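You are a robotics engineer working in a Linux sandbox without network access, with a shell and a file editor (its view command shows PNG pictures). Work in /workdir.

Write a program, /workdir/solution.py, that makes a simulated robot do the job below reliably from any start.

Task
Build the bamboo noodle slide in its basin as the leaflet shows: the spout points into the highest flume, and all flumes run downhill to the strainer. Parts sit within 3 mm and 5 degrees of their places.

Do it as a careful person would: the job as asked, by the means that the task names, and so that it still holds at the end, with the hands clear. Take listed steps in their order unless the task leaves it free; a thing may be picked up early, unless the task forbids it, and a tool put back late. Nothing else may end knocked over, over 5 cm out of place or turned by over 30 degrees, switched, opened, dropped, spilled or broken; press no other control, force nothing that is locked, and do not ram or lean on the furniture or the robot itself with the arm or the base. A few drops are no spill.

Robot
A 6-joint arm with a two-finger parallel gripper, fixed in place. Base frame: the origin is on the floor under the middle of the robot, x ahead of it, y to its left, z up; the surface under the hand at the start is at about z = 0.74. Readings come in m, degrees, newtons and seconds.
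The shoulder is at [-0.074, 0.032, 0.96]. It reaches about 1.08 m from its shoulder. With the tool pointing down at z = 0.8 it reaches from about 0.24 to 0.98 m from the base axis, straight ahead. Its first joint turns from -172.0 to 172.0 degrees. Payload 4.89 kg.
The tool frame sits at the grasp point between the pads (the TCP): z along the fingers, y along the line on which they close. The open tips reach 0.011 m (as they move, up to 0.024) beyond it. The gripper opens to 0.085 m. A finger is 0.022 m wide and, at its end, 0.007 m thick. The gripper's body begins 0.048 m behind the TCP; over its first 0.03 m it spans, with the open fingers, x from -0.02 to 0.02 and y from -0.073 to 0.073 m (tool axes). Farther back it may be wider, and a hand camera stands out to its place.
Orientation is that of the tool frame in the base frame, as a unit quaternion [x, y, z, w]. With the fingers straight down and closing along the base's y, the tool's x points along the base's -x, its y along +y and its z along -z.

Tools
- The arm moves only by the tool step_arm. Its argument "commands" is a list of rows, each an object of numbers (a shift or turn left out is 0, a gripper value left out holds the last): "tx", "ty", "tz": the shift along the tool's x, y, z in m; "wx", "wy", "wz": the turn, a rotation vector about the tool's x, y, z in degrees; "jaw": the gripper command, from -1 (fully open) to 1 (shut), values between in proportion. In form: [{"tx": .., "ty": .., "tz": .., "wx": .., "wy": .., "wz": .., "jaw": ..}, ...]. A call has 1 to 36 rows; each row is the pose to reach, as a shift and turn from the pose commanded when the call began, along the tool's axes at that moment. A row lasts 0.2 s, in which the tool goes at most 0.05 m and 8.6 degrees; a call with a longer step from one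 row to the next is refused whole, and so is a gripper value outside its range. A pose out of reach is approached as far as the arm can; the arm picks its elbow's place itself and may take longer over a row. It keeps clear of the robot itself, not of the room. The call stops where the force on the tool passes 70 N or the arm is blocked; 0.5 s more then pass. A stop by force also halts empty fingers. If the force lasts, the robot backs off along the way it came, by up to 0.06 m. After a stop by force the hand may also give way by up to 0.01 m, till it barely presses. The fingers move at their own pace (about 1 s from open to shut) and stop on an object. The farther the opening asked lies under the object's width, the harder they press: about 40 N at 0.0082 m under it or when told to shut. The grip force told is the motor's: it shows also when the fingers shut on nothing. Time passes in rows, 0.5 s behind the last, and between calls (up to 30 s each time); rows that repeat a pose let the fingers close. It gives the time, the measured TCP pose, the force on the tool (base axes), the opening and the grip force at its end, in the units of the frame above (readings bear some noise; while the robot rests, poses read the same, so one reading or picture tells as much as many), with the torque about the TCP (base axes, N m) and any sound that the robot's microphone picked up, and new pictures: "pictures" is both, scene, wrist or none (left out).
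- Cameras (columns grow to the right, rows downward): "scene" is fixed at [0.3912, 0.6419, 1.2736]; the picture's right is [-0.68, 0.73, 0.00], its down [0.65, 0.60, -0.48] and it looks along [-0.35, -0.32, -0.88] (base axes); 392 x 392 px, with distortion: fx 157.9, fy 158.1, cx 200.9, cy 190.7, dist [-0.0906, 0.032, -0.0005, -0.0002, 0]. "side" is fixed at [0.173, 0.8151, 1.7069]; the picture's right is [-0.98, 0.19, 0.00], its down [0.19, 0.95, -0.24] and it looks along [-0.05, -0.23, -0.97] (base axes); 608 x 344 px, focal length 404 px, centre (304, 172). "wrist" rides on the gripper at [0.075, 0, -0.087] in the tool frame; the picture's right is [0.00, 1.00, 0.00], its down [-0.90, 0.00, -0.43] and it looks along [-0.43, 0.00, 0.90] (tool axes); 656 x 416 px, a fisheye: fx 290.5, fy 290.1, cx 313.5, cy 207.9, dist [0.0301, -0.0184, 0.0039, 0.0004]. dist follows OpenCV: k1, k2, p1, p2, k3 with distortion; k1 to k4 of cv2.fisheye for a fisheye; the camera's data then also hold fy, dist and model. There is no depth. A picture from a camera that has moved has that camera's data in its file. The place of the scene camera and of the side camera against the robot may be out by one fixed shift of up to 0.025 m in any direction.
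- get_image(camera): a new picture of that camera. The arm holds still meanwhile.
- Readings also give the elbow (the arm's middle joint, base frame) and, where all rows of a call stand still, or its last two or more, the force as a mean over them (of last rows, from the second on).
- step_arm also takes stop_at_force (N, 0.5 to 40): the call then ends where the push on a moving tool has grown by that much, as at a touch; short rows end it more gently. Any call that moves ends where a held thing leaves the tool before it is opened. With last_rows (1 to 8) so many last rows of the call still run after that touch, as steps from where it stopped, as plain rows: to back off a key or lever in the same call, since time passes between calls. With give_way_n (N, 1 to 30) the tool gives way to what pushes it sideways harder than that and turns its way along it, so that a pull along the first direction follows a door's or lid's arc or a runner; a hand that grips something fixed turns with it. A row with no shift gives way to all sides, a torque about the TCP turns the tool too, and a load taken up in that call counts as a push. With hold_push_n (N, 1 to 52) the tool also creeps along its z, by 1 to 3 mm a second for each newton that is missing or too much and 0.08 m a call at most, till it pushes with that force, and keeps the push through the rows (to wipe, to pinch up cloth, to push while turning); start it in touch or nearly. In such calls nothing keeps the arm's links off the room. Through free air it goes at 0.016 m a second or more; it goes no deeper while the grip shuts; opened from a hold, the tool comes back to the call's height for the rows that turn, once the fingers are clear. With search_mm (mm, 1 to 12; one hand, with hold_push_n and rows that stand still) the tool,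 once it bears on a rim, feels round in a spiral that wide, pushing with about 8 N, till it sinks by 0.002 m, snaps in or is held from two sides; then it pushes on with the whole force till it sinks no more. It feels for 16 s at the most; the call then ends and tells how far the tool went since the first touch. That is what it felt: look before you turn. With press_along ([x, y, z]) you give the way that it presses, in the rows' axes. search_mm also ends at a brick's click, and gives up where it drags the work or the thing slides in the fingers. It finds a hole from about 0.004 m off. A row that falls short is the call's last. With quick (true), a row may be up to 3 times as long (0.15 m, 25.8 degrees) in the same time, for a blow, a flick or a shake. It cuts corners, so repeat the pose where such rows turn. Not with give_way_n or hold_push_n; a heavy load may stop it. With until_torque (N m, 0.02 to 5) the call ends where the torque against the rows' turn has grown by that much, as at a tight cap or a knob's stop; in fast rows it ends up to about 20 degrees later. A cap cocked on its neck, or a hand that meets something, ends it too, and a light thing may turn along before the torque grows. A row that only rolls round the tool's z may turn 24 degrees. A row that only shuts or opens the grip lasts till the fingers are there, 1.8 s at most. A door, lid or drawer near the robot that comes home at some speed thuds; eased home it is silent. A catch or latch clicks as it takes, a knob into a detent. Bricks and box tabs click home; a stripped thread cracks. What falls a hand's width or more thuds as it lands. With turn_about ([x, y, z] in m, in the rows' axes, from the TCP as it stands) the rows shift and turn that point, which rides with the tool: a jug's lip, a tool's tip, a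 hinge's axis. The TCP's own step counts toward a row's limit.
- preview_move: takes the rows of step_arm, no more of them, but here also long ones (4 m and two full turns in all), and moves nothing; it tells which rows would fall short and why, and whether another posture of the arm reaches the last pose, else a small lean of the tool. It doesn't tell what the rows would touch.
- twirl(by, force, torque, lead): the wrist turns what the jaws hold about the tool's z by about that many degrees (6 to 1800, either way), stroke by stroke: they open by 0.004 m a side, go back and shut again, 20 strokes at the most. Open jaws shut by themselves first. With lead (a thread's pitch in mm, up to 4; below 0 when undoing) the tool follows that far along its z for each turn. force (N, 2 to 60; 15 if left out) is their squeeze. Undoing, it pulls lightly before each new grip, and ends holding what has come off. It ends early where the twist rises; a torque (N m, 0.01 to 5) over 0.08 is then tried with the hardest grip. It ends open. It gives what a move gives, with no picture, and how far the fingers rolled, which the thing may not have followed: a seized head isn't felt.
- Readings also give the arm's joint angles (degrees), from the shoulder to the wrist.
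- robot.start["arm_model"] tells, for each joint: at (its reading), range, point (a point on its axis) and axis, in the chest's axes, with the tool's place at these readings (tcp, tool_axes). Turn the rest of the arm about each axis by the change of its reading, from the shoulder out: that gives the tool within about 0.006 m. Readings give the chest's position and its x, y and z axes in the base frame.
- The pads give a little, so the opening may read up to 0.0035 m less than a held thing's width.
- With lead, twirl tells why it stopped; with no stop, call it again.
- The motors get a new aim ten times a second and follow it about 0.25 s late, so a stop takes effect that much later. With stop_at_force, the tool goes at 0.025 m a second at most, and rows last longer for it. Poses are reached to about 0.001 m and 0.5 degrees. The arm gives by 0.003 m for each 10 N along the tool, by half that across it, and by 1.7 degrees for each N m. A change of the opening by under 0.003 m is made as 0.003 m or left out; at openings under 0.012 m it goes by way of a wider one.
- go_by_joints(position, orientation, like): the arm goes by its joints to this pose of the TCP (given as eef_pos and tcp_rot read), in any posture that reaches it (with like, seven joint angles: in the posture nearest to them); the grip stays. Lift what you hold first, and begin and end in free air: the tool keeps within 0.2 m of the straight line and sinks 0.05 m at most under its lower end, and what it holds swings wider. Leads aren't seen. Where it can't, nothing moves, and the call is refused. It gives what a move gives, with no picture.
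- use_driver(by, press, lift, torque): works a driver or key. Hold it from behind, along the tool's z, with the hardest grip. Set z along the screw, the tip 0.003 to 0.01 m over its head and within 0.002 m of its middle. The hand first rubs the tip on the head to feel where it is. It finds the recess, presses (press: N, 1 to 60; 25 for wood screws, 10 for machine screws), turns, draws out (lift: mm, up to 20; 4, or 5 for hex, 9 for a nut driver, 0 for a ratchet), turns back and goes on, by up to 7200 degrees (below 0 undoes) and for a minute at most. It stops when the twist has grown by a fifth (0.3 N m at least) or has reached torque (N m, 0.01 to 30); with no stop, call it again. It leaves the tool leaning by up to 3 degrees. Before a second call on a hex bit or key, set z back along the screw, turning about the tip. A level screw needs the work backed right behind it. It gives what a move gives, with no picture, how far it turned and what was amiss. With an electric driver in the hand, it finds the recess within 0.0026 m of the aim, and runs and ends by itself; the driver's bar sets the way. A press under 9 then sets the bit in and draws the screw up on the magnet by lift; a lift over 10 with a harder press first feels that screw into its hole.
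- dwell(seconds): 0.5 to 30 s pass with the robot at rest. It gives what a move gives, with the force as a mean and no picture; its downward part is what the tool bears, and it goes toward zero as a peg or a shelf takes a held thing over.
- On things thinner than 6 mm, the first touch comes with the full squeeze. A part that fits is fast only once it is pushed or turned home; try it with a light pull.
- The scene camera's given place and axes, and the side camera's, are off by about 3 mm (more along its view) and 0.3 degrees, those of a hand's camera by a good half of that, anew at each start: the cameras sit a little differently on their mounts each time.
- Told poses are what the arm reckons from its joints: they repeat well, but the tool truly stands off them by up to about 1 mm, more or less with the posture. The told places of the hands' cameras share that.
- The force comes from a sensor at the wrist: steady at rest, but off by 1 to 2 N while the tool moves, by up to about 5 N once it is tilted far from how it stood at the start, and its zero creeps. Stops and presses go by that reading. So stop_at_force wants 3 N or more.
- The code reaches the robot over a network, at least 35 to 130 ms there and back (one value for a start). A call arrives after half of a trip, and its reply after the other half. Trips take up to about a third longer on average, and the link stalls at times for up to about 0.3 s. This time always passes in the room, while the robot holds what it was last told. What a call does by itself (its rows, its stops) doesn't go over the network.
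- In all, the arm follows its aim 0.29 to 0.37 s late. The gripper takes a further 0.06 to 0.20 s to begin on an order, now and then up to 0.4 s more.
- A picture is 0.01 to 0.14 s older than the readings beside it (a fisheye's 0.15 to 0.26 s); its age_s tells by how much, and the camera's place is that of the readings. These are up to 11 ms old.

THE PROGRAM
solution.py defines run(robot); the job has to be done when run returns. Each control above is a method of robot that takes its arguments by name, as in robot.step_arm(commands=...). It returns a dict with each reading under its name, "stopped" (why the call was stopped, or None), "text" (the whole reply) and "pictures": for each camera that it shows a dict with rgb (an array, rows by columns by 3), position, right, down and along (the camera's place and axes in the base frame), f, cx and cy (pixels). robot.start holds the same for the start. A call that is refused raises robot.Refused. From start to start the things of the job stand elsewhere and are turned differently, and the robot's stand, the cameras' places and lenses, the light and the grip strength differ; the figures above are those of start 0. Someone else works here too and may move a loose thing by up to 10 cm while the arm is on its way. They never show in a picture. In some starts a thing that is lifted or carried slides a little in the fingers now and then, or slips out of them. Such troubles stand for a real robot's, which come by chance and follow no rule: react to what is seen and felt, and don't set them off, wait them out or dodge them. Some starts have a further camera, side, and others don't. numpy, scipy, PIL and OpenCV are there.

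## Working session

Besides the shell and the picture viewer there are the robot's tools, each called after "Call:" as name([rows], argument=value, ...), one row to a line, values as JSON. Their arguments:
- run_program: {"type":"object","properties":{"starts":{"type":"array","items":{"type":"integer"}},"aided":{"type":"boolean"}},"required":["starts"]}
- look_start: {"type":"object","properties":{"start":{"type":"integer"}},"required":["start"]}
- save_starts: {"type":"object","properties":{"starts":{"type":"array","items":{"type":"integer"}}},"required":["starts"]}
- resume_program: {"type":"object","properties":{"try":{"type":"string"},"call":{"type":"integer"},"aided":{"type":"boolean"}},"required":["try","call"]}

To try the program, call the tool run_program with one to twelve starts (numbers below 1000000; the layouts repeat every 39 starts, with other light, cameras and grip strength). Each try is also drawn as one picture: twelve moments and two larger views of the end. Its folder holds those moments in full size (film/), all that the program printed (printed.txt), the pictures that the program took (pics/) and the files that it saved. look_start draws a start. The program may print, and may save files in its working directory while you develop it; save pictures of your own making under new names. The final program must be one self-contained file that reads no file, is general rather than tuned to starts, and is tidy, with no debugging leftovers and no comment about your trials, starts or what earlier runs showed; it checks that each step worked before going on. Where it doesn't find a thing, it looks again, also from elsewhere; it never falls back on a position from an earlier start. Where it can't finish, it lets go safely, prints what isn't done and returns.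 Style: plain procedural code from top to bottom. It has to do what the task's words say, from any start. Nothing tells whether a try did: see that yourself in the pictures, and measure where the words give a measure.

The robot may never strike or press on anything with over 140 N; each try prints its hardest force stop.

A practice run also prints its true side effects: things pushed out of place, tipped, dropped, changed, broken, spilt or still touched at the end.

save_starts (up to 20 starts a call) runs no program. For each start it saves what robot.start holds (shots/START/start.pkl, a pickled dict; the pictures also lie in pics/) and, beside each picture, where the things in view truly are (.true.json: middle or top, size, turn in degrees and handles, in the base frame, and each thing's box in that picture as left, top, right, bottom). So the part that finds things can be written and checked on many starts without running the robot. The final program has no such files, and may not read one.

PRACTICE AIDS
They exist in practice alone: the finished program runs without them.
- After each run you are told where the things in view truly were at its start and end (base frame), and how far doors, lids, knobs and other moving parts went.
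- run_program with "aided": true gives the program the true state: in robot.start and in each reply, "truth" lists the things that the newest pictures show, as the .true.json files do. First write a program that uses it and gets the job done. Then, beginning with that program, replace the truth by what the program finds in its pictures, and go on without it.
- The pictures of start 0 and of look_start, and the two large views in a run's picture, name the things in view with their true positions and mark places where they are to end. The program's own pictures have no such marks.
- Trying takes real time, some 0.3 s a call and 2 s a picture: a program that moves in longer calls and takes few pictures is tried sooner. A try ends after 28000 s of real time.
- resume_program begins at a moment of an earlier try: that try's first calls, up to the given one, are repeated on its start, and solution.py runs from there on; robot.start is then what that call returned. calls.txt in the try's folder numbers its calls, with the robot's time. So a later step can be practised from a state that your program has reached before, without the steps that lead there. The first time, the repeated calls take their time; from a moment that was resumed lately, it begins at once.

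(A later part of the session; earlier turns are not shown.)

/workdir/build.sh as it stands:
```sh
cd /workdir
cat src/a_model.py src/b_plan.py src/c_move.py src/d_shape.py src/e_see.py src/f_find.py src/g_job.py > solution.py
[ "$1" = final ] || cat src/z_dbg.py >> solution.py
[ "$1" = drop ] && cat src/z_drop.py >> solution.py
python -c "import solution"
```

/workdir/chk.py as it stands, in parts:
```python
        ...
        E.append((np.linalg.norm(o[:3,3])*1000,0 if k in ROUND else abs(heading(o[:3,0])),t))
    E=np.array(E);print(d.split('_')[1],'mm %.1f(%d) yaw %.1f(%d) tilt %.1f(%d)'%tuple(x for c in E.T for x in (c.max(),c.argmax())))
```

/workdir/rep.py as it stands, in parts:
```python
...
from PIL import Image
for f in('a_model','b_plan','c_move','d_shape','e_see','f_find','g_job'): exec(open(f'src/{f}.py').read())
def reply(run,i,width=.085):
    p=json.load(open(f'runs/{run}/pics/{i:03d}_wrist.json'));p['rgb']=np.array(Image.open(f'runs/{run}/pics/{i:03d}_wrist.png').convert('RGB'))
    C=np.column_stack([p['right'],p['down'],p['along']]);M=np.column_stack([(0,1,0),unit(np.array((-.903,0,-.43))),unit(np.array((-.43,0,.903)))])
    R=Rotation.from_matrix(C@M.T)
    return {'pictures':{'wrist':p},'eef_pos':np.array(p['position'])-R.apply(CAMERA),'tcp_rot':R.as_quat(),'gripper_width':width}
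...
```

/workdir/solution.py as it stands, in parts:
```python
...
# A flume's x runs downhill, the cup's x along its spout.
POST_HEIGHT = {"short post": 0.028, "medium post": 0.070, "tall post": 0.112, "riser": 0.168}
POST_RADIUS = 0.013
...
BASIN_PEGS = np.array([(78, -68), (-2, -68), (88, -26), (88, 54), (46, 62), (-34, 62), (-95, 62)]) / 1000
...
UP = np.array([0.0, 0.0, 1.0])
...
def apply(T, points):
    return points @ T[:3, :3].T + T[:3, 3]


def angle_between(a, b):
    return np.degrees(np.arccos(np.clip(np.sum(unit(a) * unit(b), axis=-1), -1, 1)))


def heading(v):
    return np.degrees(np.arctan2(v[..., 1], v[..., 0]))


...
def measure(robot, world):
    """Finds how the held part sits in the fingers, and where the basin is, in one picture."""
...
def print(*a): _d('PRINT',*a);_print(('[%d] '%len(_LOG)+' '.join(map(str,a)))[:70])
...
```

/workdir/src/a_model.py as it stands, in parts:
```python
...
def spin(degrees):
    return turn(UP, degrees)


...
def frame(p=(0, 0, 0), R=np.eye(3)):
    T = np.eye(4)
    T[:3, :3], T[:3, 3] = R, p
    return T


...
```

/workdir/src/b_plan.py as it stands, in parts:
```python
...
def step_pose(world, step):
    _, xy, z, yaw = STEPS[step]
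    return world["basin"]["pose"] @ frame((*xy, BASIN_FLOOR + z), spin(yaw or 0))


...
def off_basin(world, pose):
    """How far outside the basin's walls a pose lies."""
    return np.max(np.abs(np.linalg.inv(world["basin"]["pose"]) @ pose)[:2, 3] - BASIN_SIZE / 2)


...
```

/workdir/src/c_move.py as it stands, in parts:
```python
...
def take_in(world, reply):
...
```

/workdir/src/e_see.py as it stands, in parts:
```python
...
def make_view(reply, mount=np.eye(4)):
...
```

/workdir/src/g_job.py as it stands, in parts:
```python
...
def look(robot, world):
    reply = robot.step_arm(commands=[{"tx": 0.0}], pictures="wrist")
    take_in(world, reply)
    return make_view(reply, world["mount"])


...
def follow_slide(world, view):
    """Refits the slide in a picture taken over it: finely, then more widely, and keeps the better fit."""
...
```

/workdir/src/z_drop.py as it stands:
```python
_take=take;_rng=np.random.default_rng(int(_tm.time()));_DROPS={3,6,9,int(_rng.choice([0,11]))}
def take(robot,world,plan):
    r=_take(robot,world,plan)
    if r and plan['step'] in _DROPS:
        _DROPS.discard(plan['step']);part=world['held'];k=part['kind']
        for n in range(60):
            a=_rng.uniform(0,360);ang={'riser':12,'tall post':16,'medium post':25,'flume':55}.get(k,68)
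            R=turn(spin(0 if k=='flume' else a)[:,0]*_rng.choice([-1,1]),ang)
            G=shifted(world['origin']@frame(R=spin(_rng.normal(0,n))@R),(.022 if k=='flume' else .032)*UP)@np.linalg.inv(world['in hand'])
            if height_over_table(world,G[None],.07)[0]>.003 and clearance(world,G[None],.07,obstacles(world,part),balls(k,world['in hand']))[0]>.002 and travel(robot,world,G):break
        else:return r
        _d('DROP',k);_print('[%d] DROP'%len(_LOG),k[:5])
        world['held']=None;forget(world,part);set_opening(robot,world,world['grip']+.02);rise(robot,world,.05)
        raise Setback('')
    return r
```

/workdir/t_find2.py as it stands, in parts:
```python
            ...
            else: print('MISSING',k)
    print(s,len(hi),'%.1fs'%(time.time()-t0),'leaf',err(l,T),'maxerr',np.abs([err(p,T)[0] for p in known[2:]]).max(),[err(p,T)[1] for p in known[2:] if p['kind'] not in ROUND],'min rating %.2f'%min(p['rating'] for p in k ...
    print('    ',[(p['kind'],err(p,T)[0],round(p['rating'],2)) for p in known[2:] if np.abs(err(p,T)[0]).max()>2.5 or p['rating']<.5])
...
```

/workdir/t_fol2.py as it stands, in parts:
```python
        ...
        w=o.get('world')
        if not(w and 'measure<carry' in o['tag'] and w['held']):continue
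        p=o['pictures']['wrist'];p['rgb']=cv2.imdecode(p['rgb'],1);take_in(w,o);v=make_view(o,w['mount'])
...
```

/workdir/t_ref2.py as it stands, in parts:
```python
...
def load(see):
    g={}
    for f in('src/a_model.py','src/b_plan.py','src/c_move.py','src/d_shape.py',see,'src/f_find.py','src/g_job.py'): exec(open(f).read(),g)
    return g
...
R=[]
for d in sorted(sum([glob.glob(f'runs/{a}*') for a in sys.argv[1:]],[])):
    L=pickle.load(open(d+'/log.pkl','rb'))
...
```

```bash
cd /workdir && sh build.sh final && cmp solution.py sol_038.py.txt; awk '/^STEP 1 /{p=1} /^STEP 2 /{p=0} p' runs/039_start2035/dbg.txt | cut -c1-190; cat > t_2035.py <<'E'
from rep import *
L=pickle.load(open('runs/039_start2035/log.pkl','rb'))
i=[i for i,o in enumerate(L) if 'measure<carry' in o['tag'] and o['world']['held']['kind']=='short post'][0]
w=copy.deepcopy(L[i]['world']);B=w['basin']['pose'].copy()
_rs=refit_slide
def refit_slide(*a,**k):
    r=_rs(*a,**k);d=np.linalg.inv(B)@w['basin']['pose'];print('    slide %.2f'%r[2],(d[:2,3]*1e3).round(1),round(heading(d[:3,0]),2),'peg',((apply(d,np.r_[BASIN_PEGS[0],0])[:2]-BASIN_PEGS[0])*1e3).round(1));return r
class Rb:
    def step_arm(s,**k):return s.o
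rb=Rb()
for n in (88,90,95,98,103,106,111,114,119,122,127,130,135):
    rb.o=reply('038_start2035',n,w['grip']);H=w['in hand'].copy();measure(rb,w);d=np.linalg.inv(H)@w['in hand']
    print(n,'in hand',(w['in hand'][:3,3]*1e3).round(1),'tilt %.1f'%angle_between(w['held']['pose'][:3,2],UP),'rating %.2f'%w['held']['rating'],'foot-peg',((np.linalg.inv(B)@w['held']['pose'])[:3,3]*1e3-np.r_[BASIN_PEGS[0]*1e3,8]).round(1))
E
python t_2035.py
```

```text
STEP 1 short post merit 24.8 lean 0 0
 44 131.2 travel<take<transfer [0.0148, 0.4274, 0.8259] F [0.7, -0.1, 0.3] w 0.0417  
 45 132.1 look<take<transfer [0.0148, 0.4274, 0.826] F [0.3, -0.3, 0.3] w 0.0417  
      refit short post True 1986 0.90 0.93 d [-0.4, -0.5, 0.0, 0.0, -0.0, -0.0] err [0.4, -0.5, 0.0]  tilt 0/0.0
 46 133.4 glide<take<transfer [0.0135, 0.4278, 0.825] F [0.0, -0.1, 0.0] w 0.0417  
 47 137.9 feel_down<take<transfer [0.0137, 0.4281, 0.7704] F [0.1, 0.0, 0.7] w 0.0417  
 48 138.8 look<take<transfer [0.0136, 0.428, 0.7703] F [0.0, -0.4, 0.2] w 0.0417  
      refit short post True 4345 0.91 0.86 d [-0.1, 0.0, 0.0, 0.0, 0.0, -0.0] err [0.3, -0.5, 0.0]  tilt 0/0.0
 49 140.5 set_opening<take<transfer [0.0136, 0.428, 0.7704] F [0.1, -0.4, 0.5] w 0.0252  
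 50 141.8 glide<rise<take [0.0135, 0.4278, 0.7887] F [0.0, 0.3, -0.6] w 0.0252  
 51 144.7 travel<carry<transfer [0.1198, 0.4887, 0.8122] F [0.3, -0.1, -0.5] w 0.0252  
 52 145.6 look<measure<carry [0.1198, 0.4887, 0.8123] F [0.4, 0.1, 0.0] w 0.0252  
      refit short post True 3551 0.97 0.90 d [0.7, -0.2, 0.7, 0.2, -0.1, 0.0] err [-0.1, -0.1, 0.7]  tilt 0/0.3
      slide 24213 0.99 0.83 [0.8, -0.6, 0.4] err [0.1, -0.4, 0.0] 0.4 tilt 0/0.0 
      slide 24261 0.99 0.82 [-0.0, -0.1, 0.1] err [-0.0, -0.4, 0.0] 0.4 tilt 0/0.0 
 53 147.2 glide<seat<transfer [0.1191, 0.4882, 0.7942] F [0.2, -0.5, -0.2] w 0.0252  
 54 148.1 look<measure<seat [0.1191, 0.4881, 0.7942] F [0.4, -0.2, -0.2] w 0.0252  
      refit short post True 3561 0.97 0.93 d [-0.2, -0.1, 0.2, 0.1, 0.0, 0.0] err [-0.2, -0.9, 0.7]  tilt 1/0.2
      slide 23202 1.00 0.86 [-0.0, -0.3, 0.2] err [-0.3, -0.4, 0.0] 0.5 tilt 0/0.0 
      slide 23203 1.00 0.85 [-0.0, -0.0, 0.0] err [-0.3, -0.4, 0.0] 0.6 tilt 0/0.0 
 55 149.4 glide<seat<transfer [0.1196, 0.4873, 0.7934] F [0.2, -0.2, 0.2] w 0.0252  
 56 151.7 feel_down<seat<transfer [0.1193, 0.4874, 0.7784] F [-0.1, -0.5, 1.2] w 0.0252 ['stopped in row 9: the force on the tool changed by as much as was aske'] stopped in row 9: the force
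      depth [-0.1, -0.5, 0.9] nudge [0. 0. 0.]
 57 152.7 look<measure<seat [0.1193, 0.4874, 0.7784] F [0.3, -0.5, 0.5] w 0.0252  
      refit short post True 3550 0.96 0.90 d [0.2, 0.2, -0.3, 0.3, -0.2, 0.0] err [0.3, -0.5, 0.7]  tilt 0/0.3
      slide 22658 1.00 0.77 [0.2, -0.1, -0.0] err [-0.4, -0.6, 0.0] 0.5 tilt 0/0.0 
      slide 22657 1.00 0.77 [0.0, 0.0, -0.0] err [-0.4, -0.7, 0.0] 0.5 tilt 0/0.0 
 58 154.0 set_opening<let_go<transfer [0.1193, 0.4875, 0.7784] F [0.2, -0.6, 0.2] w 0.0351  
 59 155.7 glide<rise<let_go [0.1192, 0.487, 0.8332] F [0.0, -0.3, -0.3] w 0.0351  
 60 156.6 look<transfer [0.1192, 0.4869, 0.8331] F [-0.2, -0.5, 0.0] w 0.0351  
      slide 26010 1.00 0.89 [-0.5, 0.1, 0.0] err [-0.2, -0.2, 0.0] 0.6 tilt 0/0.0 
      slide 26004 1.00 0.90 [-0.0, -0.0, 0.0] err [-0.2, -0.1, 0.0] 0.6 tilt 0/0.0 
      refit short post True 2267 0.94 0.96 d [0.4, -0.0, 1.3, 0.3, -0.1, 0.0] err [0.3, -0.5, 1.3]  tilt 0/0.3
88 in hand [ 0.1  0.1 29.5] tilt 0.3 rating 0.87 foot-peg [ 0.7  0.6 35.9]
90 in hand [ 0.2  0.1 29.3] tilt 0.5 rating 0.89 foot-peg [-2.1  1.8 16.4]
95 in hand [ 0.2  0.1 29.3] tilt 0.5 rating 0.86 foot-peg [-2.1  1.7 13.4]
98 in hand [ 0.3  0.1 29.2] tilt 0.2 rating 0.87 foot-peg [-2.3  1.7 16.4]
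103 in hand [ 0.4  0.2 29.1] tilt 0.1 rating 0.85 foot-peg [-1.2  2.4 13.7]
106 in hand [ 0.4  0.2 29.1] tilt 0.1 rating 0.86 foot-peg [-2.2  1.6 15.5]
111 in hand [ 0.3  0.2 29.4] tilt 0.5 rating 0.87 foot-peg [-1.4  4.2 13.5]
114 in hand [ 0.3  0.2 29.5] tilt 0.3 rating 0.87 foot-peg [-2.1  1.7 15.5]
119 in hand [ 0.4  0.2 29.2] tilt 0.2 rating 0.86 foot-peg [-1.8  0.4 13.7]
122 in hand [ 0.4  0.2 29.3] tilt 0.3 rating 0.85 foot-peg [-1.4  2.  15.4]
127 in hand [ 0.4  0.2 29.2] tilt 0.4 rating 0.86 foot-peg [-3.7  2.5 13.5]
130 in hand [ 0.5  0.2 29.1] tilt 0.4 rating 0.86 foot-peg [-1.7  1.8 15.6]
135 in hand [ 0.5  0.1 29.4] tilt 1.6 rating 0.83 foot-peg [0.7 1.3 9.8]
```

```bash
cd /workdir && ls runs/038_start2035/pics/*wrist.png | head -22 | sed 's/.*pics.//;s/_wrist.png//' | tr '\n' ' '; cat > t_2035.py <<'E'
import rep
from rep import *
L=pickle.load(open('runs/039_start2035/log.pkl','rb'))
M=[i for i,o in enumerate(L) if 'measure<carry' in o['tag']]
w=copy.deepcopy(L[M[0]]['world']);w2=L[M[1]]['world']
B=frame((.1922,.5612,.74),spin(-94));B=L[60]['world']['basin']['pose'].copy()
_rs=rep.refit_slide
def rs(*a,**k):
    r=_rs(*a,**k);d=np.linalg.inv(B)@w['basin']['pose'];print('    slide %.2f'%r[2],(d[:2,3]*1e3).round(1),round(heading(d[:3,0]),2),'peg',((apply(d,np.r_[BASIN_PEGS[0],0])[:2]-BASIN_PEGS[0])*1e3).round(1));return r
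rep.refit_slide=rs
class Rb:
    def step_arm(s,**k):return s.o
rb=Rb()
for n in (65,67,71):
    print(n);rb.o=reply('038_start2035',n,w['grip']);measure(rb,w)
st=w['held'];w['held']=None;st['step']=0;st['pose']=step_pose(w,0)
print(74);rb.o=reply('038_start2035',74,.066);follow_slide(w,look(rb,w))
for k in('in hand','grip'):w[k]=w2[k]
w['held']=min([p for p in w['parts'] if p['kind']=='short post'],key=lambda p:np.linalg.norm(p['pose'][:2,3]-(.013,.428)))
for n in (88,90,95,98):
    print(n);rb.o=reply('038_start2035',n,w['grip']);measure(rb,w)
E
python t_2035.py
```

```text
000 006 010 015 021 025 029 032 036 040 044 050 054 059 065 067 071 074 078 082 088 090 65
    slide 0.76 [-0.6  0.3] -0.08 peg [-0.7  0.2]
    slide 0.76 [-0.6  0.3] -0.08 peg [-0.7  0.2]
67
    slide 0.70 [-0.7  0.3] -0.05 peg [-0.8  0.2]
    slide 0.70 [-0.7  0.3] -0.05 peg [-0.7  0.2]
71
    slide 0.60 [-0.5  0.4] -0.03 peg [-0.5  0.4]
    slide 0.61 [-0.4  2.2] -0.86 peg [-1.4  1. ]
74
    slide 0.79 [-0.8  0.2] -0.12 peg [-1.  0.]
    slide 0.79 [-0.8  0.2] -0.11 peg [-1.  0.]
88
    slide 0.81 [-0.2  0.3] -0.07 peg [-0.3  0.2]
    slide 0.68 [-3.6  1.6] -0.1 peg [-3.7  1.4]
90
    slide 0.78 [-0.1  0.2] -0.05 peg [-0.1  0.2]
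    slide 0.79 [-0.1  0.2] -0.05 peg [-0.1  0.2]
95
    slide 0.74 [0.  0.2] -0.04 peg [-0.   0.2]
    slide 0.74 [0.  0.2] -0.03 peg [-0.   0.2]
98
    slide 0.77 [-0.1  0.1] -0.01 peg [-0.2  0.1]
    slide 0.77 [-0.1  0.1] -0.01 peg [-0.2  0.1]
```

```bash
cd /workdir && cat > t_fol3.py <<'E'
import pickle,glob,sys,copy,time
for f in('a_model','b_plan','c_move','d_shape','e_see','f_find','g_job'): exec(open(f'src/{f}.py').read())
rng=np.random.default_rng(int(sys.argv[1]));R=[]
def group(w):return [w["basin"]] + [p for p in w["parts"] if p["step"] is not None]
def put(w,B):
    D=B@np.linalg.inv(w['basin']['pose'])
    for t in group(w):t['pose']=D@t['pose']
for d in sorted(sum([glob.glob(f'runs/{a}*') for a in sys.argv[2:]],[])):
    L=pickle.load(open(d+'/log.pkl','rb'))
    for i,o in enumerate(L):
        w=o.get('world')
        if not(w and ('measure<' in o['tag']) and w['held'] and o.get('truth')) or rng.random()>.22:continue
        p=o['pictures']['wrist'];p['rgb']=cv2.imdecode(p['rgb'],1)
        try: take_in(w,o)
        except Setback: continue
        nxt=next(e['world'] for e in L[i+1:] if 'world' in e)
        if off_basin(w,w['tool'])>=.03 or not nxt['held']and 0:continue
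        t=[t for t in o['truth'] if 'basin' in t['name']]
        if not t:continue
        T=frame((*t[0]['centre'][:2],.74),spin(t[0]['yaw']))
        if nxt['held']:w['held']['pose']=w['tool']@nxt['in hand']
        v=make_view(o,w['mount']);B0=w['basin']['pose'].copy()
        at=np.linalg.inv(B0)@w['held']['pose'][:,3]
        err=lambda:((w['basin']['pose']-T)@at)[:2]*1e3
        rec={'run':d[5:],'i':i,'kind':w['held']['kind'],'e0':err()}
        a=rng.random()*2*np.pi
        for name,S in(('nat',B0),('off',B0@frame((.0035*np.cos(a),.0035*np.sin(a),0)))):
            put(w,S);r=refit_slide(w,[v],(1.5,1.5,0,0,0,.5),(3,2,2))[2];F=w['basin']['pose'].copy();C=[(r,err())]
            r=refit_slide(w,[v],(4,4,0,0,0,.5),(10,7,4,2,2))[2];C.append((r,err()))
            for s in((1,0),(-1,0),(0,1),(0,-1)):
                put(w,F@frame((.0035*s[0],.0035*s[1],0)));r=refit_slide(w,[v],(1.5,1.5,0,0,0,.5),(3,2,2))[2];C.append((r,err()))
            rec[name]=C
        R.append(rec)
    pickle.dump(R,open(f'/tmp/fol{sys.argv[1]}.pkl','wb'))
E
(timeout 570 python t_fol3.py 1 028 037 039 > /tmp/f1.txt 2>&1 & timeout 570 python t_fol3.py 2 029 030 > /tmp/f2.txt 2>&1; wait); cat /tmp/f1.txt /tmp/f2.txt
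cat > t_fol4.py <<'E'
import pickle,numpy as np,glob
R=sum([pickle.load(open(f,'rb')) for f in glob.glob('/tmp/fol?.pkl')],[]);print(len(R))
def pick(C,use,m):
    b=max([C[k] for k in use],key=lambda c:c[0],default=C[0])
    return b if b[0]>=C[0][0]+m else C[0]
for nm,use,m in[('fine',[],0),('now',[1],0),('wide.02',[1],.02),('wide.04',[1],.04),('all0',[1,2,3,4,5],0),('all.02',[1,2,3,4,5],.02),('all.04',[1,2,3,4,5],.04),('all.06',[1,2,3,4,5],.06),('four.04',[2,3,4,5],.04)]:
    s='%-8s'%nm
    for k in('nat','off'):
        E=np.array([np.linalg.norm(pick(r[k],use,m)[1]) for r in R]);s+=' | %s med %.2f p95 %.2f >2: %d >2.5: %d >3: %d'%(k,np.median(E),np.quantile(E,.95),(E>2).sum(),(E>2.5).sum(),(E>3).sum())
    print(s)
E
python t_fol4.py
```

```text
321
fine     | nat med 1.37 p95 2.64 >2: 56 >2.5: 21 >3: 8 | off med 2.10 p95 4.87 >2: 175 >2.5: 122 >3: 91
now      | nat med 1.38 p95 2.64 >2: 56 >2.5: 20 >3: 8 | off med 1.54 p95 3.68 >2: 91 >2.5: 46 >3: 29
wide.02  | nat med 1.37 p95 2.63 >2: 56 >2.5: 20 >3: 8 | off med 1.56 p95 3.76 >2: 94 >2.5: 47 >3: 31
wide.04  | nat med 1.37 p95 2.63 >2: 56 >2.5: 20 >3: 8 | off med 1.59 p95 3.86 >2: 99 >2.5: 53 >3: 35
all0     | nat med 1.82 p95 4.40 >2: 145 >2.5: 106 >3: 76 | off med 1.83 p95 4.99 >2: 143 >2.5: 117 >3: 92
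all.02   | nat med 1.75 p95 4.39 >2: 134 >2.5: 99 >3: 71 | off med 1.80 p95 4.88 >2: 139 >2.5: 113 >3: 90
all.04   | nat med 1.69 p95 4.37 >2: 128 >2.5: 89 >3: 65 | off med 1.78 p95 4.85 >2: 136 >2.5: 106 >3: 85
all.06   | nat med 1.60 p95 4.31 >2: 113 >2.5: 76 >3: 57 | off med 1.83 p95 4.85 >2: 141 >2.5: 108 >3: 86
four.04  | nat med 1.69 p95 4.37 >2: 128 >2.5: 89 >3: 65 | off med 1.80 p95 4.87 >2: 140 >2.5: 110 >3: 87
```

```bash
cd /workdir && sh build.sh final && cmp solution.py sol_038.py.txt && cmp solution.py runs/038_start2028/solution.py && echo "final in place"
```

```text
final in place
```

Call:
run_program(starts=[2040,2041,2042,2043,2044,2045,2046,2047,2048,2049,2050,2051])

```text
start 2040: the program ran to its end; ended at 578 s after 309 calls; force stops 0; side effects: none; picture: runs/040_start2040/film.png
truly, at the start (base frame, m): somen slide basin middle [0.297, 0.566, 0.75], turned -92.0 degrees; short bamboo post middle [0.194, 0.375, 0.759], turned -106.0 degrees; short bamboo post middle [0.249, 0.348, 0.759], turned 104.0 degrees; bamboo flume middle [0.114, 0.464, 0.765], turned -97.0 degrees; medium bamboo post middle [0.357, 0.342, 0.78], turned 134.0 degrees; medium bamboo post middle [0.077, 0.329, 0.78], turned -35.0 degrees; bamboo flume middle [0.278, 0.755, 0.765], turned -5.0 degrees; tall bamboo post middle [0.259, 0.399, 0.801], turned -80.0 degrees; tall bamboo post middle [0.301, 0.346, 0.801], turned -67.0 degrees; bamboo flume middle [0.351, 0.823, 0.765], turned -2.0 degrees; bamboo riser middle [0.338, 0.293, 0.829], turned -89.0 degrees; spout cup middle [0.112, 0.753, 0.763], turned -104.0 degrees; noodle strainer middle [0.183, 0.836, 0.757], turned 88.0 degrees
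truly, at the end (base frame, m): somen slide basin middle [0.297, 0.566, 0.75], turned -92.0 degrees; short bamboo post middle [0.225, 0.491, 0.767], turned -93.0 degrees; short bamboo post middle [0.229, 0.571, 0.767], turned 147.0 degrees; bamboo flume middle [0.228, 0.532, 0.801], turned 87.0 degrees; medium bamboo post middle [0.347, 0.475, 0.788], turned 145.0 degrees; medium bamboo post middle [0.267, 0.48, 0.788], turned -36.0 degrees; bamboo flume middle [0.306, 0.478, 0.843], turned 177.0 degrees; tall bamboo post middle [0.357, 0.517, 0.809], turned -97.0 degrees; tall bamboo post middle [0.36, 0.597, 0.809], turned -55.0 degrees; bamboo flume middle [0.359, 0.557, 0.885], turned -93.0 degrees; bamboo riser middle [0.364, 0.658, 0.837], turned -65.0 degrees; spout cup middle [0.362, 0.643, 0.939], turned -93.0 degrees; noodle strainer middle [0.238, 0.628, 0.765], turned 40.0 degrees; slide leaflet middle [0.531, 0.562, 0.873], turned -89.0 degrees

start 2041: the program ran to its end; ended at 625 s after 315 calls; force stops 0; side effects: none; picture: runs/040_start2041/film.png
truly, at the start (base frame, m): somen slide basin middle [0.194, 0.612, 0.75], turned 96.0 degrees; short bamboo post middle [0.296, 0.432, 0.759], turned -84.0 degrees; short bamboo post middle [0.015, 0.427, 0.759], turned -133.0 degrees; bamboo flume middle [0.019, 0.598, 0.765], turned -87.0 degrees; medium bamboo post middle [-0.041, 0.554, 0.78], turned 142.0 degrees; medium bamboo post middle [0.023, 0.366, 0.78], turned -174.0 degrees; bamboo flume middle [0.195, 0.79, 0.765], turned 0.0 degrees; tall bamboo post middle [0.08, 0.436, 0.801], turned -122.0 degrees; tall bamboo post middle [0.115, 0.35, 0.801], turned -69.0 degrees; bamboo flume middle [0.263, 0.869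, 0.765], turned -1.0 degrees; bamboo riser middle [0.273, 0.348, 0.829], turned -81.0 degrees; spout cup middle [0.019, 0.725, 0.763], turned 150.0 degrees; noodle strainer middle [-0.018, 0.82, 0.757], turned -38.0 degrees; slide leaflet middle [0.428, 0.592, 0.873], turned -90.0 degrees
truly, at the end (base frame, m): somen slide basin middle [0.194, 0.612, 0.75], turned 96.0 degrees; short bamboo post middle [0.254, 0.697, 0.767], turned -84.0 degrees; short bamboo post middle [0.262, 0.617, 0.767], turned 148.0 degrees; bamboo flume middle [0.172, 0.699, 0.843], turned 5.0 degrees; medium bamboo post middle [0.132, 0.695, 0.788], turned 132.0 degrees; medium bamboo post middle [0.211, 0.703, 0.788], turned 175.0 degrees; bamboo flume middle [0.258, 0.656, 0.801], turned -85.0 degrees; tall bamboo post middle [0.128, 0.652, 0.809], turned -99.0 degrees; tall bamboo post middle [0.136, 0.573, 0.809], turned -62.0 degrees; bamboo flume middle [0.132, 0.613, 0.885], turned 95.0 degrees; bamboo riser middle [0.142, 0.511, 0.837], turned -44.0 degrees; spout cup middle [0.14, 0.527, 0.939], turned 95.0 degrees; noodle strainer middle [0.262, 0.561, 0.765], turned -73.0 degrees; slide leaflet middle [0.428, 0.592, 0.873], turned -90.0 degrees
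Setback: the short post is gone from its place.

start 2042: the program ran to its end; ended at 573 s after 300 calls; force stops 0; side effects: none; picture: runs/040_start2042/film.png
truly, at the start (base frame, m): somen slide basin middle [0.533, 0.351, 0.75], turned 44.0 degrees; short bamboo post middle [0.25, 0.289, 0.759], turned 139.0 degrees; short bamboo post middle [0.352, 0.232, 0.759], turned 46.0 degrees; bamboo flume middle [0.335, 0.395, 0.765], turned -136.0 degrees; medium bamboo post middle [0.397, 0.206, 0.78], turned 14.0 degrees; medium bamboo post middle [0.382, 0.153, 0.78], turned -40.0 degrees; bamboo flume middle [0.685, 0.444, 0.765], turned -47.0 degrees; tall bamboo post middle [0.452, 0.176, 0.801], turned -125.0 degrees; tall bamboo post middle [0.334, 0.292, 0.801], turned -112.0 degrees; bamboo flume middle [0.725, 0.518, 0.765], turned 134.0 degrees; bamboo riser middle [0.358, 0.099, 0.829], turned -143.0 degrees; spout cup middle [0.434, 0.503, 0.763], turned -140.0 degrees; noodle strainer middle [0.512, 0.56, 0.757], turned -32.0 degrees
truly, at the end (base frame, m): somen slide basin middle [0.533, 0.351, 0.75], turned 44.0 degrees; short bamboo post middle [0.636, 0.356, 0.767], turned 123.0 degrees; short bamboo post middle [0.579, 0.301, 0.767], turned 91.0 degrees; bamboo flume middle [0.586, 0.423, 0.843], turned -46.0 degrees; medium bamboo post middle [0.615, 0.394, 0.788], turned 42.0 degrees; medium bamboo post middle [0.559, 0.451, 0.788], turned -11.0 degrees; bamboo flume middle [0.607, 0.329, 0.801], turned -136.0 degrees; tall bamboo post middle [0.523, 0.428, 0.809], turned -96.0 degrees; tall bamboo post middle [0.465, 0.372, 0.809], turned -112.0 degrees; bamboo flume middle [0.494, 0.4, 0.885], turned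 44.0 degrees; bamboo riser middle [0.422, 0.329, 0.837], turned -111.0 degrees; spout cup middle [0.432, 0.339, 0.939], turned 44.0 degrees; noodle strainer middle [0.534, 0.266, 0.765], turned -64.0 degrees; slide leaflet middle [0.696, 0.16, 0.873], turned -135.0 degrees

start 2043: the program ran to its end; ended at 603 s after 302 calls; force stops 0; side effects: none; picture: runs/040_start2043/film.png
truly, at the start (base frame, m): somen slide basin middle [0.207, 0.643, 0.75], turned -91.0 degrees; short bamboo post middle [0.04, 0.524, 0.759], turned 41.0 degrees; short bamboo post middle [0.015, 0.395, 0.759], turned -105.0 degrees; bamboo flume middle [0.012, 0.646, 0.765], turned -89.0 degrees; medium bamboo post middle [-0.02, 0.51, 0.78], turned 30.0 degrees; medium bamboo post middle [0.068, 0.443, 0.78], turned 3.0 degrees; bamboo flume middle [0.182, 0.825, 0.765], turned 169.0 degrees; tall bamboo post middle [0.151, 0.449, 0.801], turned -104.0 degrees; tall bamboo post middle [0.162, 0.382, 0.801], turned -110.0 degrees; bamboo flume middle [0.202, 0.907, 0.765], turned 3.0 degrees; bamboo riser middle [0.276, 0.425, 0.829], turned -113.0 degrees; spout cup middle [0.046, 0.83, 0.763], turned -176.0 degrees; noodle strainer middle [0.0, 0.903, 0.757], turned 89.0 degrees
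truly, at the end (base frame, m): somen slide basin middle [0.207, 0.643, 0.75], turned -91.0 degrees; short bamboo post middle [0.137, 0.567, 0.767], turned 25.0 degrees; short bamboo post middle [0.138, 0.647, 0.767], turned -105.0 degrees; bamboo flume middle [0.218, 0.555, 0.843], turned 179.0 degrees; medium bamboo post middle [0.259, 0.555, 0.788], turned -4.0 degrees; medium bamboo post middle [0.179, 0.556, 0.788], turned 15.0 degrees; bamboo flume middle [0.138, 0.607, 0.801], turned 89.0 degrees; tall bamboo post middle [0.267, 0.596, 0.81], turned -120.0 degrees; tall bamboo post middle [0.269, 0.676, 0.809], turned -110.0 degrees; bamboo flume middle [0.268, 0.637, 0.885], turned -91.0 degrees; bamboo riser middle [0.27, 0.737, 0.837], turned -100.0 degrees; spout cup middle [0.27, 0.723, 0.939], turned -92.0 degrees; noodle strainer middle [0.145, 0.704, 0.765], turned 73.0 degrees; slide leaflet middle [0.429, 0.655, 0.873], turned -90.0 degrees

start 2044: the program ran to its end; ended at 585 s after 298 calls; force stops 0; side effects: none; picture: runs/040_start2044/film.png
truly, at the start (base frame, m): somen slide basin middle [0.188, 0.657, 0.75], turned -100.0 degrees; short bamboo post middle [0.147, 0.469, 0.759], turned 175.0 degrees; short bamboo post middle [0.028, 0.534, 0.759], turned 6.0 degrees; bamboo flume middle [0.012, 0.665, 0.765], turned -89.0 degrees; medium bamboo post middle [0.286, 0.465, 0.78], turned 58.0 degrees; medium bamboo post middle [0.018, 0.415, 0.78], turned -88.0 degrees; bamboo flume middle [0.201, 0.848, 0.765], turned 3.0 degrees; tall bamboo post middle [0.205, 0.461, 0.801], turned -108.0 degrees; tall bamboo post middle [0.157, 0.412, 0.801], turned -82.0 degrees; bamboo flume middle [0.203, 0.92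, 0.765], turned 2.0 degrees; bamboo riser middle [0.218, 0.383, 0.829], turned -104.0 degrees; spout cup middle [-0.02, 0.81, 0.763], turned 16.0 degrees; noodle strainer middle [0.008, 0.912, 0.757], turned -176.0 degrees
truly, at the end (base frame, m): somen slide basin middle [0.188, 0.657, 0.75], turned -100.0 degrees; short bamboo post middle [0.121, 0.671, 0.767], turned 119.0 degrees; short bamboo post middle [0.107, 0.592, 0.767], turned -4.0 degrees; bamboo flume middle [0.186, 0.568, 0.843], turned 170.0 degrees; medium bamboo post middle [0.147, 0.575, 0.788], turned 94.0 degrees; medium bamboo post middle [0.225, 0.561, 0.788], turned -99.0 degrees; bamboo flume middle [0.114, 0.632, 0.801], turned 80.0 degrees; tall bamboo post middle [0.241, 0.601, 0.809], turned -106.0 degrees; tall bamboo post middle [0.255, 0.68, 0.809], turned -82.0 degrees; bamboo flume middle [0.248, 0.64, 0.885], turned -100.0 degrees; bamboo riser middle [0.266, 0.739, 0.837], turned -97.0 degrees; spout cup middle [0.263, 0.724, 0.939], turned -100.0 degrees; noodle strainer middle [0.137, 0.727, 0.765], turned 175.0 degrees; slide leaflet middle [0.436, 0.629, 0.873], turned -90.0 degrees

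start 2045: the program ran to its end; ended at 550 s after 302 calls; force stops 0; side effects: none; picture: runs/040_start2045/film.png
truly, at the start (base frame, m): somen slide basin middle [0.247, 0.597, 0.75], turned -94.0 degrees; short bamboo post middle [0.066, 0.44, 0.759], turned 35.0 degrees; short bamboo post middle [0.241, 0.399, 0.759], turned 17.0 degrees; bamboo flume middle [0.076, 0.558, 0.765], turned -87.0 degrees; medium bamboo post middle [0.455, 0.34, 0.78], turned -101.0 degrees; medium bamboo post middle [0.078, 0.704, 0.78], turned -1.0 degrees; bamboo flume middle [0.206, 0.791, 0.765], turned -8.0 degrees; tall bamboo post middle [0.171, 0.41, 0.801], turned -101.0 degrees; tall bamboo post middle [0.264, 0.344, 0.801], turned -76.0 degrees; bamboo flume middle [0.231, 0.87, 0.765], turned -2.0 degrees; bamboo riser middle [0.347, 0.401, 0.829], turned -105.0 degrees; spout cup middle [0.012, 0.725, 0.763], turned -93.0 degrees; noodle strainer middle [0.034, 0.837, 0.757], turned -176.0 degrees
truly, at the end (base frame, m): somen slide basin middle [0.247, 0.597, 0.75], turned -94.0 degrees; short bamboo post middle [0.173, 0.524, 0.767], turned 16.0 degrees; short bamboo post middle [0.178, 0.604, 0.767], turned 44.0 degrees; bamboo flume middle [0.254, 0.508, 0.843], turned 176.0 degrees; medium bamboo post middle [0.294, 0.506, 0.788], turned -74.0 degrees; medium bamboo post middle [0.214, 0.511, 0.788], turned -20.0 degrees; bamboo flume middle [0.176, 0.564, 0.801], turned 86.0 degrees; tall bamboo post middle [0.305, 0.547, 0.809], turned -119.0 degrees; tall bamboo post middle [0.311, 0.626, 0.809], turned -66.0 degrees; bamboo flume middle [0.308, 0.587, 0.885], turned -94.0 degrees; bamboo riser middle [0.315, 0.688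, 0.837], turned -91.0 degrees; spout cup middle [0.314, 0.674, 0.939], turned -94.0 degrees; noodle strainer middle [0.188, 0.661, 0.765], turned 165.0 degrees; slide leaflet middle [0.482, 0.61, 0.873], turned -89.0 degrees

start 2046: the program ran to its end; ended at 595 s after 302 calls; force stops 0; side effects: none; picture: runs/040_start2046/film.png
truly, at the start (base frame, m): somen slide basin middle [0.298, 0.538, 0.75], turned -84.0 degrees; short bamboo post middle [0.143, 0.459, 0.759], turned -106.0 degrees; short bamboo post middle [0.126, 0.304, 0.759], turned -15.0 degrees; bamboo flume middle [0.085, 0.526, 0.765], turned -90.0 degrees; medium bamboo post middle [0.25, 0.363, 0.78], turned 62.0 degrees; medium bamboo post middle [0.168, 0.36, 0.78], turned 14.0 degrees; bamboo flume middle [0.235, 0.74, 0.765], turned -14.0 degrees; tall bamboo post middle [0.306, 0.366, 0.801], turned -102.0 degrees; tall bamboo post middle [0.257, 0.289, 0.801], turned -116.0 degrees; bamboo flume middle [0.336, 0.822, 0.765], turned 2.0 degrees; bamboo riser middle [0.321, 0.319, 0.829], turned -71.0 degrees; spout cup middle [0.102, 0.656, 0.763], turned 46.0 degrees; noodle strainer middle [0.122, 0.832, 0.757], turned -65.0 degrees; slide leaflet middle [0.529, 0.555, 0.873], turned -90.0 degrees
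truly, at the end (base frame, m): somen slide basin middle [0.298, 0.538, 0.75], turned -84.0 degrees; short bamboo post middle [0.237, 0.454, 0.767], turned -114.0 degrees; short bamboo post middle [0.23, 0.534, 0.767], turned -10.0 degrees; bamboo flume middle [0.32, 0.452, 0.843], turned -175.0 degrees; medium bamboo post middle [0.36, 0.456, 0.788], turned 66.0 degrees; medium bamboo post middle [0.281, 0.449, 0.788], turned 4.0 degrees; bamboo flume middle [0.234, 0.494, 0.801], turned 95.0 degrees; tall bamboo post middle [0.364, 0.499, 0.809], turned -109.0 degrees; tall bamboo post middle [0.356, 0.578, 0.809], turned -95.0 degrees; bamboo flume middle [0.36, 0.539, 0.885], turned -84.0 degrees; bamboo riser middle [0.351, 0.639, 0.837], turned -50.0 degrees; spout cup middle [0.352, 0.625, 0.939], turned -84.0 degrees; noodle strainer middle [0.23, 0.592, 0.765], turned -103.0 degrees; slide leaflet middle [0.529, 0.555, 0.873], turned -90.0 degrees

start 2047: the program ran to its end; ended at 586 s after 302 calls; force stops 0; side effects: none; picture: runs/040_start2047/film.png
truly, at the start (base frame, m): somen slide basin middle [0.193, 0.56, 0.75], turned -91.0 degrees; short bamboo post middle [0.048, 0.337, 0.759], turned -92.0 degrees; short bamboo post middle [0.111, 0.293, 0.759], turned 86.0 degrees; bamboo flume middle [0.004, 0.506, 0.765], turned -89.0 degrees; medium bamboo post middle [-0.02, 0.615, 0.78], turned 131.0 degrees; medium bamboo post middle [0.279, 0.349, 0.78], turned 156.0 degrees; bamboo flume middle [0.2, 0.734, 0.765], turned 0.0 degrees; tall bamboo post middle [0.125, 0.389, 0.801], turned -68.0 degrees; tall bamboo post middle [0.172, 0.355, 0.801], turned -85.0 degrees; bamboo flume middle [0.201, 0.818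, 0.765], turned 6.0 degrees; bamboo riser middle [0.268, 0.291, 0.829], turned -98.0 degrees; spout cup middle [0.028, 0.696, 0.763], turned 9.0 degrees; noodle strainer middle [0.022, 0.779, 0.757], turned -173.0 degrees; slide leaflet middle [0.424, 0.568, 0.873], turned -92.0 degrees
truly, at the end (base frame, m): somen slide basin middle [0.193, 0.56, 0.75], turned -91.0 degrees; short bamboo post middle [0.123, 0.484, 0.767], turned -94.0 degrees; short bamboo post middle [0.125, 0.564, 0.767], turned 115.0 degrees; bamboo flume middle [0.204, 0.472, 0.843], turned 179.0 degrees; medium bamboo post middle [0.164, 0.473, 0.788], turned 174.0 degrees; medium bamboo post middle [0.244, 0.471, 0.788], turned 168.0 degrees; bamboo flume middle [0.123, 0.524, 0.801], turned 89.0 degrees; tall bamboo post middle [0.253, 0.512, 0.809], turned -81.0 degrees; tall bamboo post middle [0.255, 0.593, 0.809], turned -74.0 degrees; bamboo flume middle [0.254, 0.552, 0.885], turned -92.0 degrees; bamboo riser middle [0.258, 0.653, 0.837], turned -74.0 degrees; spout cup middle [0.257, 0.639, 0.939], turned -91.0 degrees; noodle strainer middle [0.132, 0.621, 0.765], turned 169.0 degrees; slide leaflet middle [0.424, 0.568, 0.873], turned -92.0 degrees

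start 2048: the program ran to its end; ended at 577 s after 301 calls; force stops 0; side effects: none; picture: runs/040_start2048/film.png
truly, at the start (base frame, m): somen slide basin middle [0.23, 0.603, 0.75], turned -90.0 degrees; short bamboo post middle [0.403, 0.364, 0.759], turned -178.0 degrees; short bamboo post middle [0.044, 0.408, 0.759], turned 45.0 degrees; bamboo flume middle [0.048, 0.575, 0.765], turned -125.0 degrees; medium bamboo post middle [0.189, 0.41, 0.78], turned -179.0 degrees; medium bamboo post middle [0.055, 0.343, 0.78], turned -108.0 degrees; bamboo flume middle [0.265, 0.791, 0.765], turned -12.0 degrees; tall bamboo post middle [0.144, 0.409, 0.801], turned -105.0 degrees; tall bamboo post middle [0.297, 0.433, 0.801], turned -64.0 degrees; bamboo flume middle [0.167, 0.871, 0.765], turned -3.0 degrees; bamboo riser middle [0.276, 0.373, 0.829], turned -75.0 degrees; spout cup middle [0.065, 0.763, 0.763], turned -128.0 degrees; noodle strainer middle [0.042, 0.87, 0.757], turned 0.0 degrees; slide leaflet middle [0.469, 0.616, 0.873], turned -88.0 degrees
truly, at the end (base frame, m): somen slide basin middle [0.23, 0.603, 0.75], turned -90.0 degrees; short bamboo post middle [0.161, 0.605, 0.767], turned -146.0 degrees; short bamboo post middle [0.161, 0.525, 0.767], turned 32.0 degrees; bamboo flume middle [0.243, 0.515, 0.843], turned -180.0 degrees; medium bamboo post middle [0.204, 0.515, 0.788], turned 163.0 degrees; medium bamboo post middle [0.284, 0.515, 0.788], turned -122.0 degrees; bamboo flume middle [0.161, 0.565, 0.801], turned 90.0 degrees; tall bamboo post middle [0.291, 0.637, 0.809], turned -105.0 degrees; tall bamboo post middle [0.292, 0.556, 0.809], turned -50.0 degrees; bamboo flume middle [0.292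, 0.597, 0.885], turned -90.0 degrees; bamboo riser middle [0.292, 0.698, 0.837], turned -58.0 degrees; spout cup middle [0.292, 0.684, 0.939], turned -90.0 degrees; noodle strainer middle [0.167, 0.663, 0.765], turned -16.0 degrees; slide leaflet middle [0.469, 0.616, 0.873], turned -88.0 degrees

start 2049: the program ran to its end; ended at 625 s after 303 calls; force stops 0; side effects: none; picture: runs/040_start2049/film.png
truly, at the start (base frame, m): somen slide basin middle [0.238, 0.532, 0.75], turned -86.0 degrees; short bamboo post middle [0.11, 0.346, 0.759], turned 90.0 degrees; short bamboo post middle [0.087, 0.4, 0.759], turned -155.0 degrees; bamboo flume middle [0.067, 0.548, 0.765], turned -98.0 degrees; medium bamboo post middle [0.049, 0.312, 0.78], turned -170.0 degrees; medium bamboo post middle [0.018, 0.367, 0.78], turned 65.0 degrees; bamboo flume middle [0.183, 0.726, 0.765], turned 17.0 degrees; tall bamboo post middle [0.263, 0.331, 0.801], turned -92.0 degrees; tall bamboo post middle [0.173, 0.333, 0.801], turned -105.0 degrees; bamboo flume middle [0.256, 0.823, 0.765], turned -6.0 degrees; bamboo riser middle [0.342, 0.289, 0.829], turned -92.0 degrees; spout cup middle [0.04, 0.691, 0.763], turned -89.0 degrees; noodle strainer middle [0.107, 0.847, 0.757], turned -153.0 degrees; slide leaflet middle [0.482, 0.569, 0.873], turned -91.0 degrees
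truly, at the end (base frame, m): somen slide basin middle [0.238, 0.532, 0.75], turned -86.0 degrees; short bamboo post middle [0.17, 0.529, 0.767], turned -26.0 degrees; short bamboo post middle [0.175, 0.449, 0.767], turned -167.0 degrees; bamboo flume middle [0.173, 0.49, 0.801], turned 94.0 degrees; medium bamboo post middle [0.218, 0.442, 0.788], turned -152.0 degrees; medium bamboo post middle [0.298, 0.448, 0.788], turned 37.0 degrees; bamboo flume middle [0.257, 0.445, 0.843], turned -176.0 degrees; tall bamboo post middle [0.298, 0.57, 0.809], turned -74.0 degrees; tall bamboo post middle [0.303, 0.49, 0.809], turned -117.0 degrees; bamboo flume middle [0.3, 0.53, 0.885], turned -86.0 degrees; bamboo riser middle [0.293, 0.63, 0.837], turned -57.0 degrees; spout cup middle [0.294, 0.616, 0.939], turned -86.0 degrees; noodle strainer middle [0.171, 0.587, 0.765], turned -163.0 degrees; slide leaflet middle [0.482, 0.569, 0.873], turned -91.0 degrees

start 2050: the program ran to its end; ended at 583 s after 303 calls; force stops 0; side effects: none; picture: runs/040_start2050/film.png
truly, at the start (base frame, m): somen slide basin middle [0.238, 0.533, 0.75], turned -81.0 degrees; short bamboo post middle [0.077, 0.264, 0.759], turned -99.0 degrees; short bamboo post middle [0.033, 0.421, 0.759], turned -130.0 degrees; bamboo flume middle [0.058, 0.541, 0.765], turned -101.0 degrees; medium bamboo post middle [0.436, 0.298, 0.78], turned 116.0 degrees; medium bamboo post middle [0.093, 0.341, 0.78], turned 9.0 degrees; bamboo flume middle [0.272, 0.728, 0.765], turned -8.0 degrees; tall bamboo post middle [0.24, 0.358, 0.801], turned -109.0 degrees; tall bamboo post middle [0.161, 0.311, 0.801], turned -111.0 degrees; bamboo flume middle [0.255,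 0.804, 0.765], turned -3.0 degrees; bamboo riser middle [0.331, 0.338, 0.829], turned -61.0 degrees; spout cup middle [0.056, 0.731, 0.763], turned -54.0 degrees; noodle strainer middle [0.109, 0.828, 0.757], turned -63.0 degrees; slide leaflet middle [0.482, 0.557, 0.873], turned -89.0 degrees
truly, at the end (base frame, m): somen slide basin middle [0.238, 0.533, 0.75], turned -81.0 degrees; short bamboo post middle [0.17, 0.525, 0.767], turned -61.0 degrees; short bamboo post middle [0.183, 0.446, 0.767], turned -151.0 degrees; bamboo flume middle [0.265, 0.448, 0.843], turned -171.0 degrees; medium bamboo post middle [0.305, 0.454, 0.788], turned 134.0 degrees; medium bamboo post middle [0.226, 0.442, 0.788], turned 2.0 degrees; bamboo flume middle [0.176, 0.485, 0.801], turned 99.0 degrees; tall bamboo post middle [0.306, 0.497, 0.809], turned -116.0 degrees; tall bamboo post middle [0.294, 0.576, 0.809], turned -104.0 degrees; bamboo flume middle [0.3, 0.536, 0.885], turned -81.0 degrees; bamboo riser middle [0.285, 0.637, 0.837], turned -39.0 degrees; spout cup middle [0.287, 0.622, 0.939], turned -81.0 degrees; noodle strainer middle [0.168, 0.582, 0.765], turned -70.0 degrees; slide leaflet middle [0.482, 0.557, 0.873], turned -89.0 degrees

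start 2051: the program ran to its end; ended at 578 s after 303 calls; force stops 0; side effects: none; picture: runs/040_start2051/film.png
truly, at the start (base frame, m): somen slide basin middle [0.226, 0.611, 0.75], turned -90.0 degrees; short bamboo post middle [0.134, 0.36, 0.759], turned 23.0 degrees; short bamboo post middle [0.071, 0.481, 0.759], turned 41.0 degrees; bamboo flume middle [0.057, 0.642, 0.765], turned -98.0 degrees; medium bamboo post middle [0.401, 0.38, 0.78], turned -173.0 degrees; medium bamboo post middle [0.252, 0.361, 0.78], turned -101.0 degrees; bamboo flume middle [0.242, 0.801, 0.765], turned -3.0 degrees; tall bamboo post middle [0.336, 0.446, 0.801], turned -61.0 degrees; tall bamboo post middle [0.182, 0.415, 0.801], turned -59.0 degrees; bamboo flume middle [0.233, 0.869, 0.765], turned -2.0 degrees; bamboo riser middle [0.28, 0.443, 0.829], turned -116.0 degrees; spout cup middle [0.036, 0.78, 0.763], turned 172.0 degrees; noodle strainer middle [0.077, 0.854, 0.757], turned 89.0 degrees; slide leaflet middle [0.475, 0.663, 0.873], turned -90.0 degrees
truly, at the end (base frame, m): somen slide basin middle [0.226, 0.611, 0.75], turned -90.0 degrees; short bamboo post middle [0.158, 0.613, 0.767], turned 21.0 degrees; short bamboo post middle [0.157, 0.533, 0.767], turned 26.0 degrees; bamboo flume middle [0.158, 0.573, 0.801], turned 90.0 degrees; medium bamboo post middle [0.199, 0.523, 0.788], turned -128.0 degrees; medium bamboo post middle [0.279, 0.523, 0.788], turned -87.0 degrees; bamboo flume middle [0.239, 0.523, 0.843], turned 180.0 degrees; tall bamboo post middle [0.288, 0.564, 0.809], turned -110.0 degrees; tall bamboo post middle [0.288, 0.644, 0.809], turned -60.0 degrees; bamboo flume middle [0.288, 0.605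, 0.885], turned -90.0 degrees; bamboo riser middle [0.288, 0.705, 0.837], turned -107.0 degrees; spout cup middle [0.288, 0.69, 0.939], turned -91.0 degrees; noodle strainer middle [0.164, 0.67, 0.765], turned 74.0 degrees; slide leaflet middle [0.475, 0.663, 0.873], turned -90.0 degrees
```

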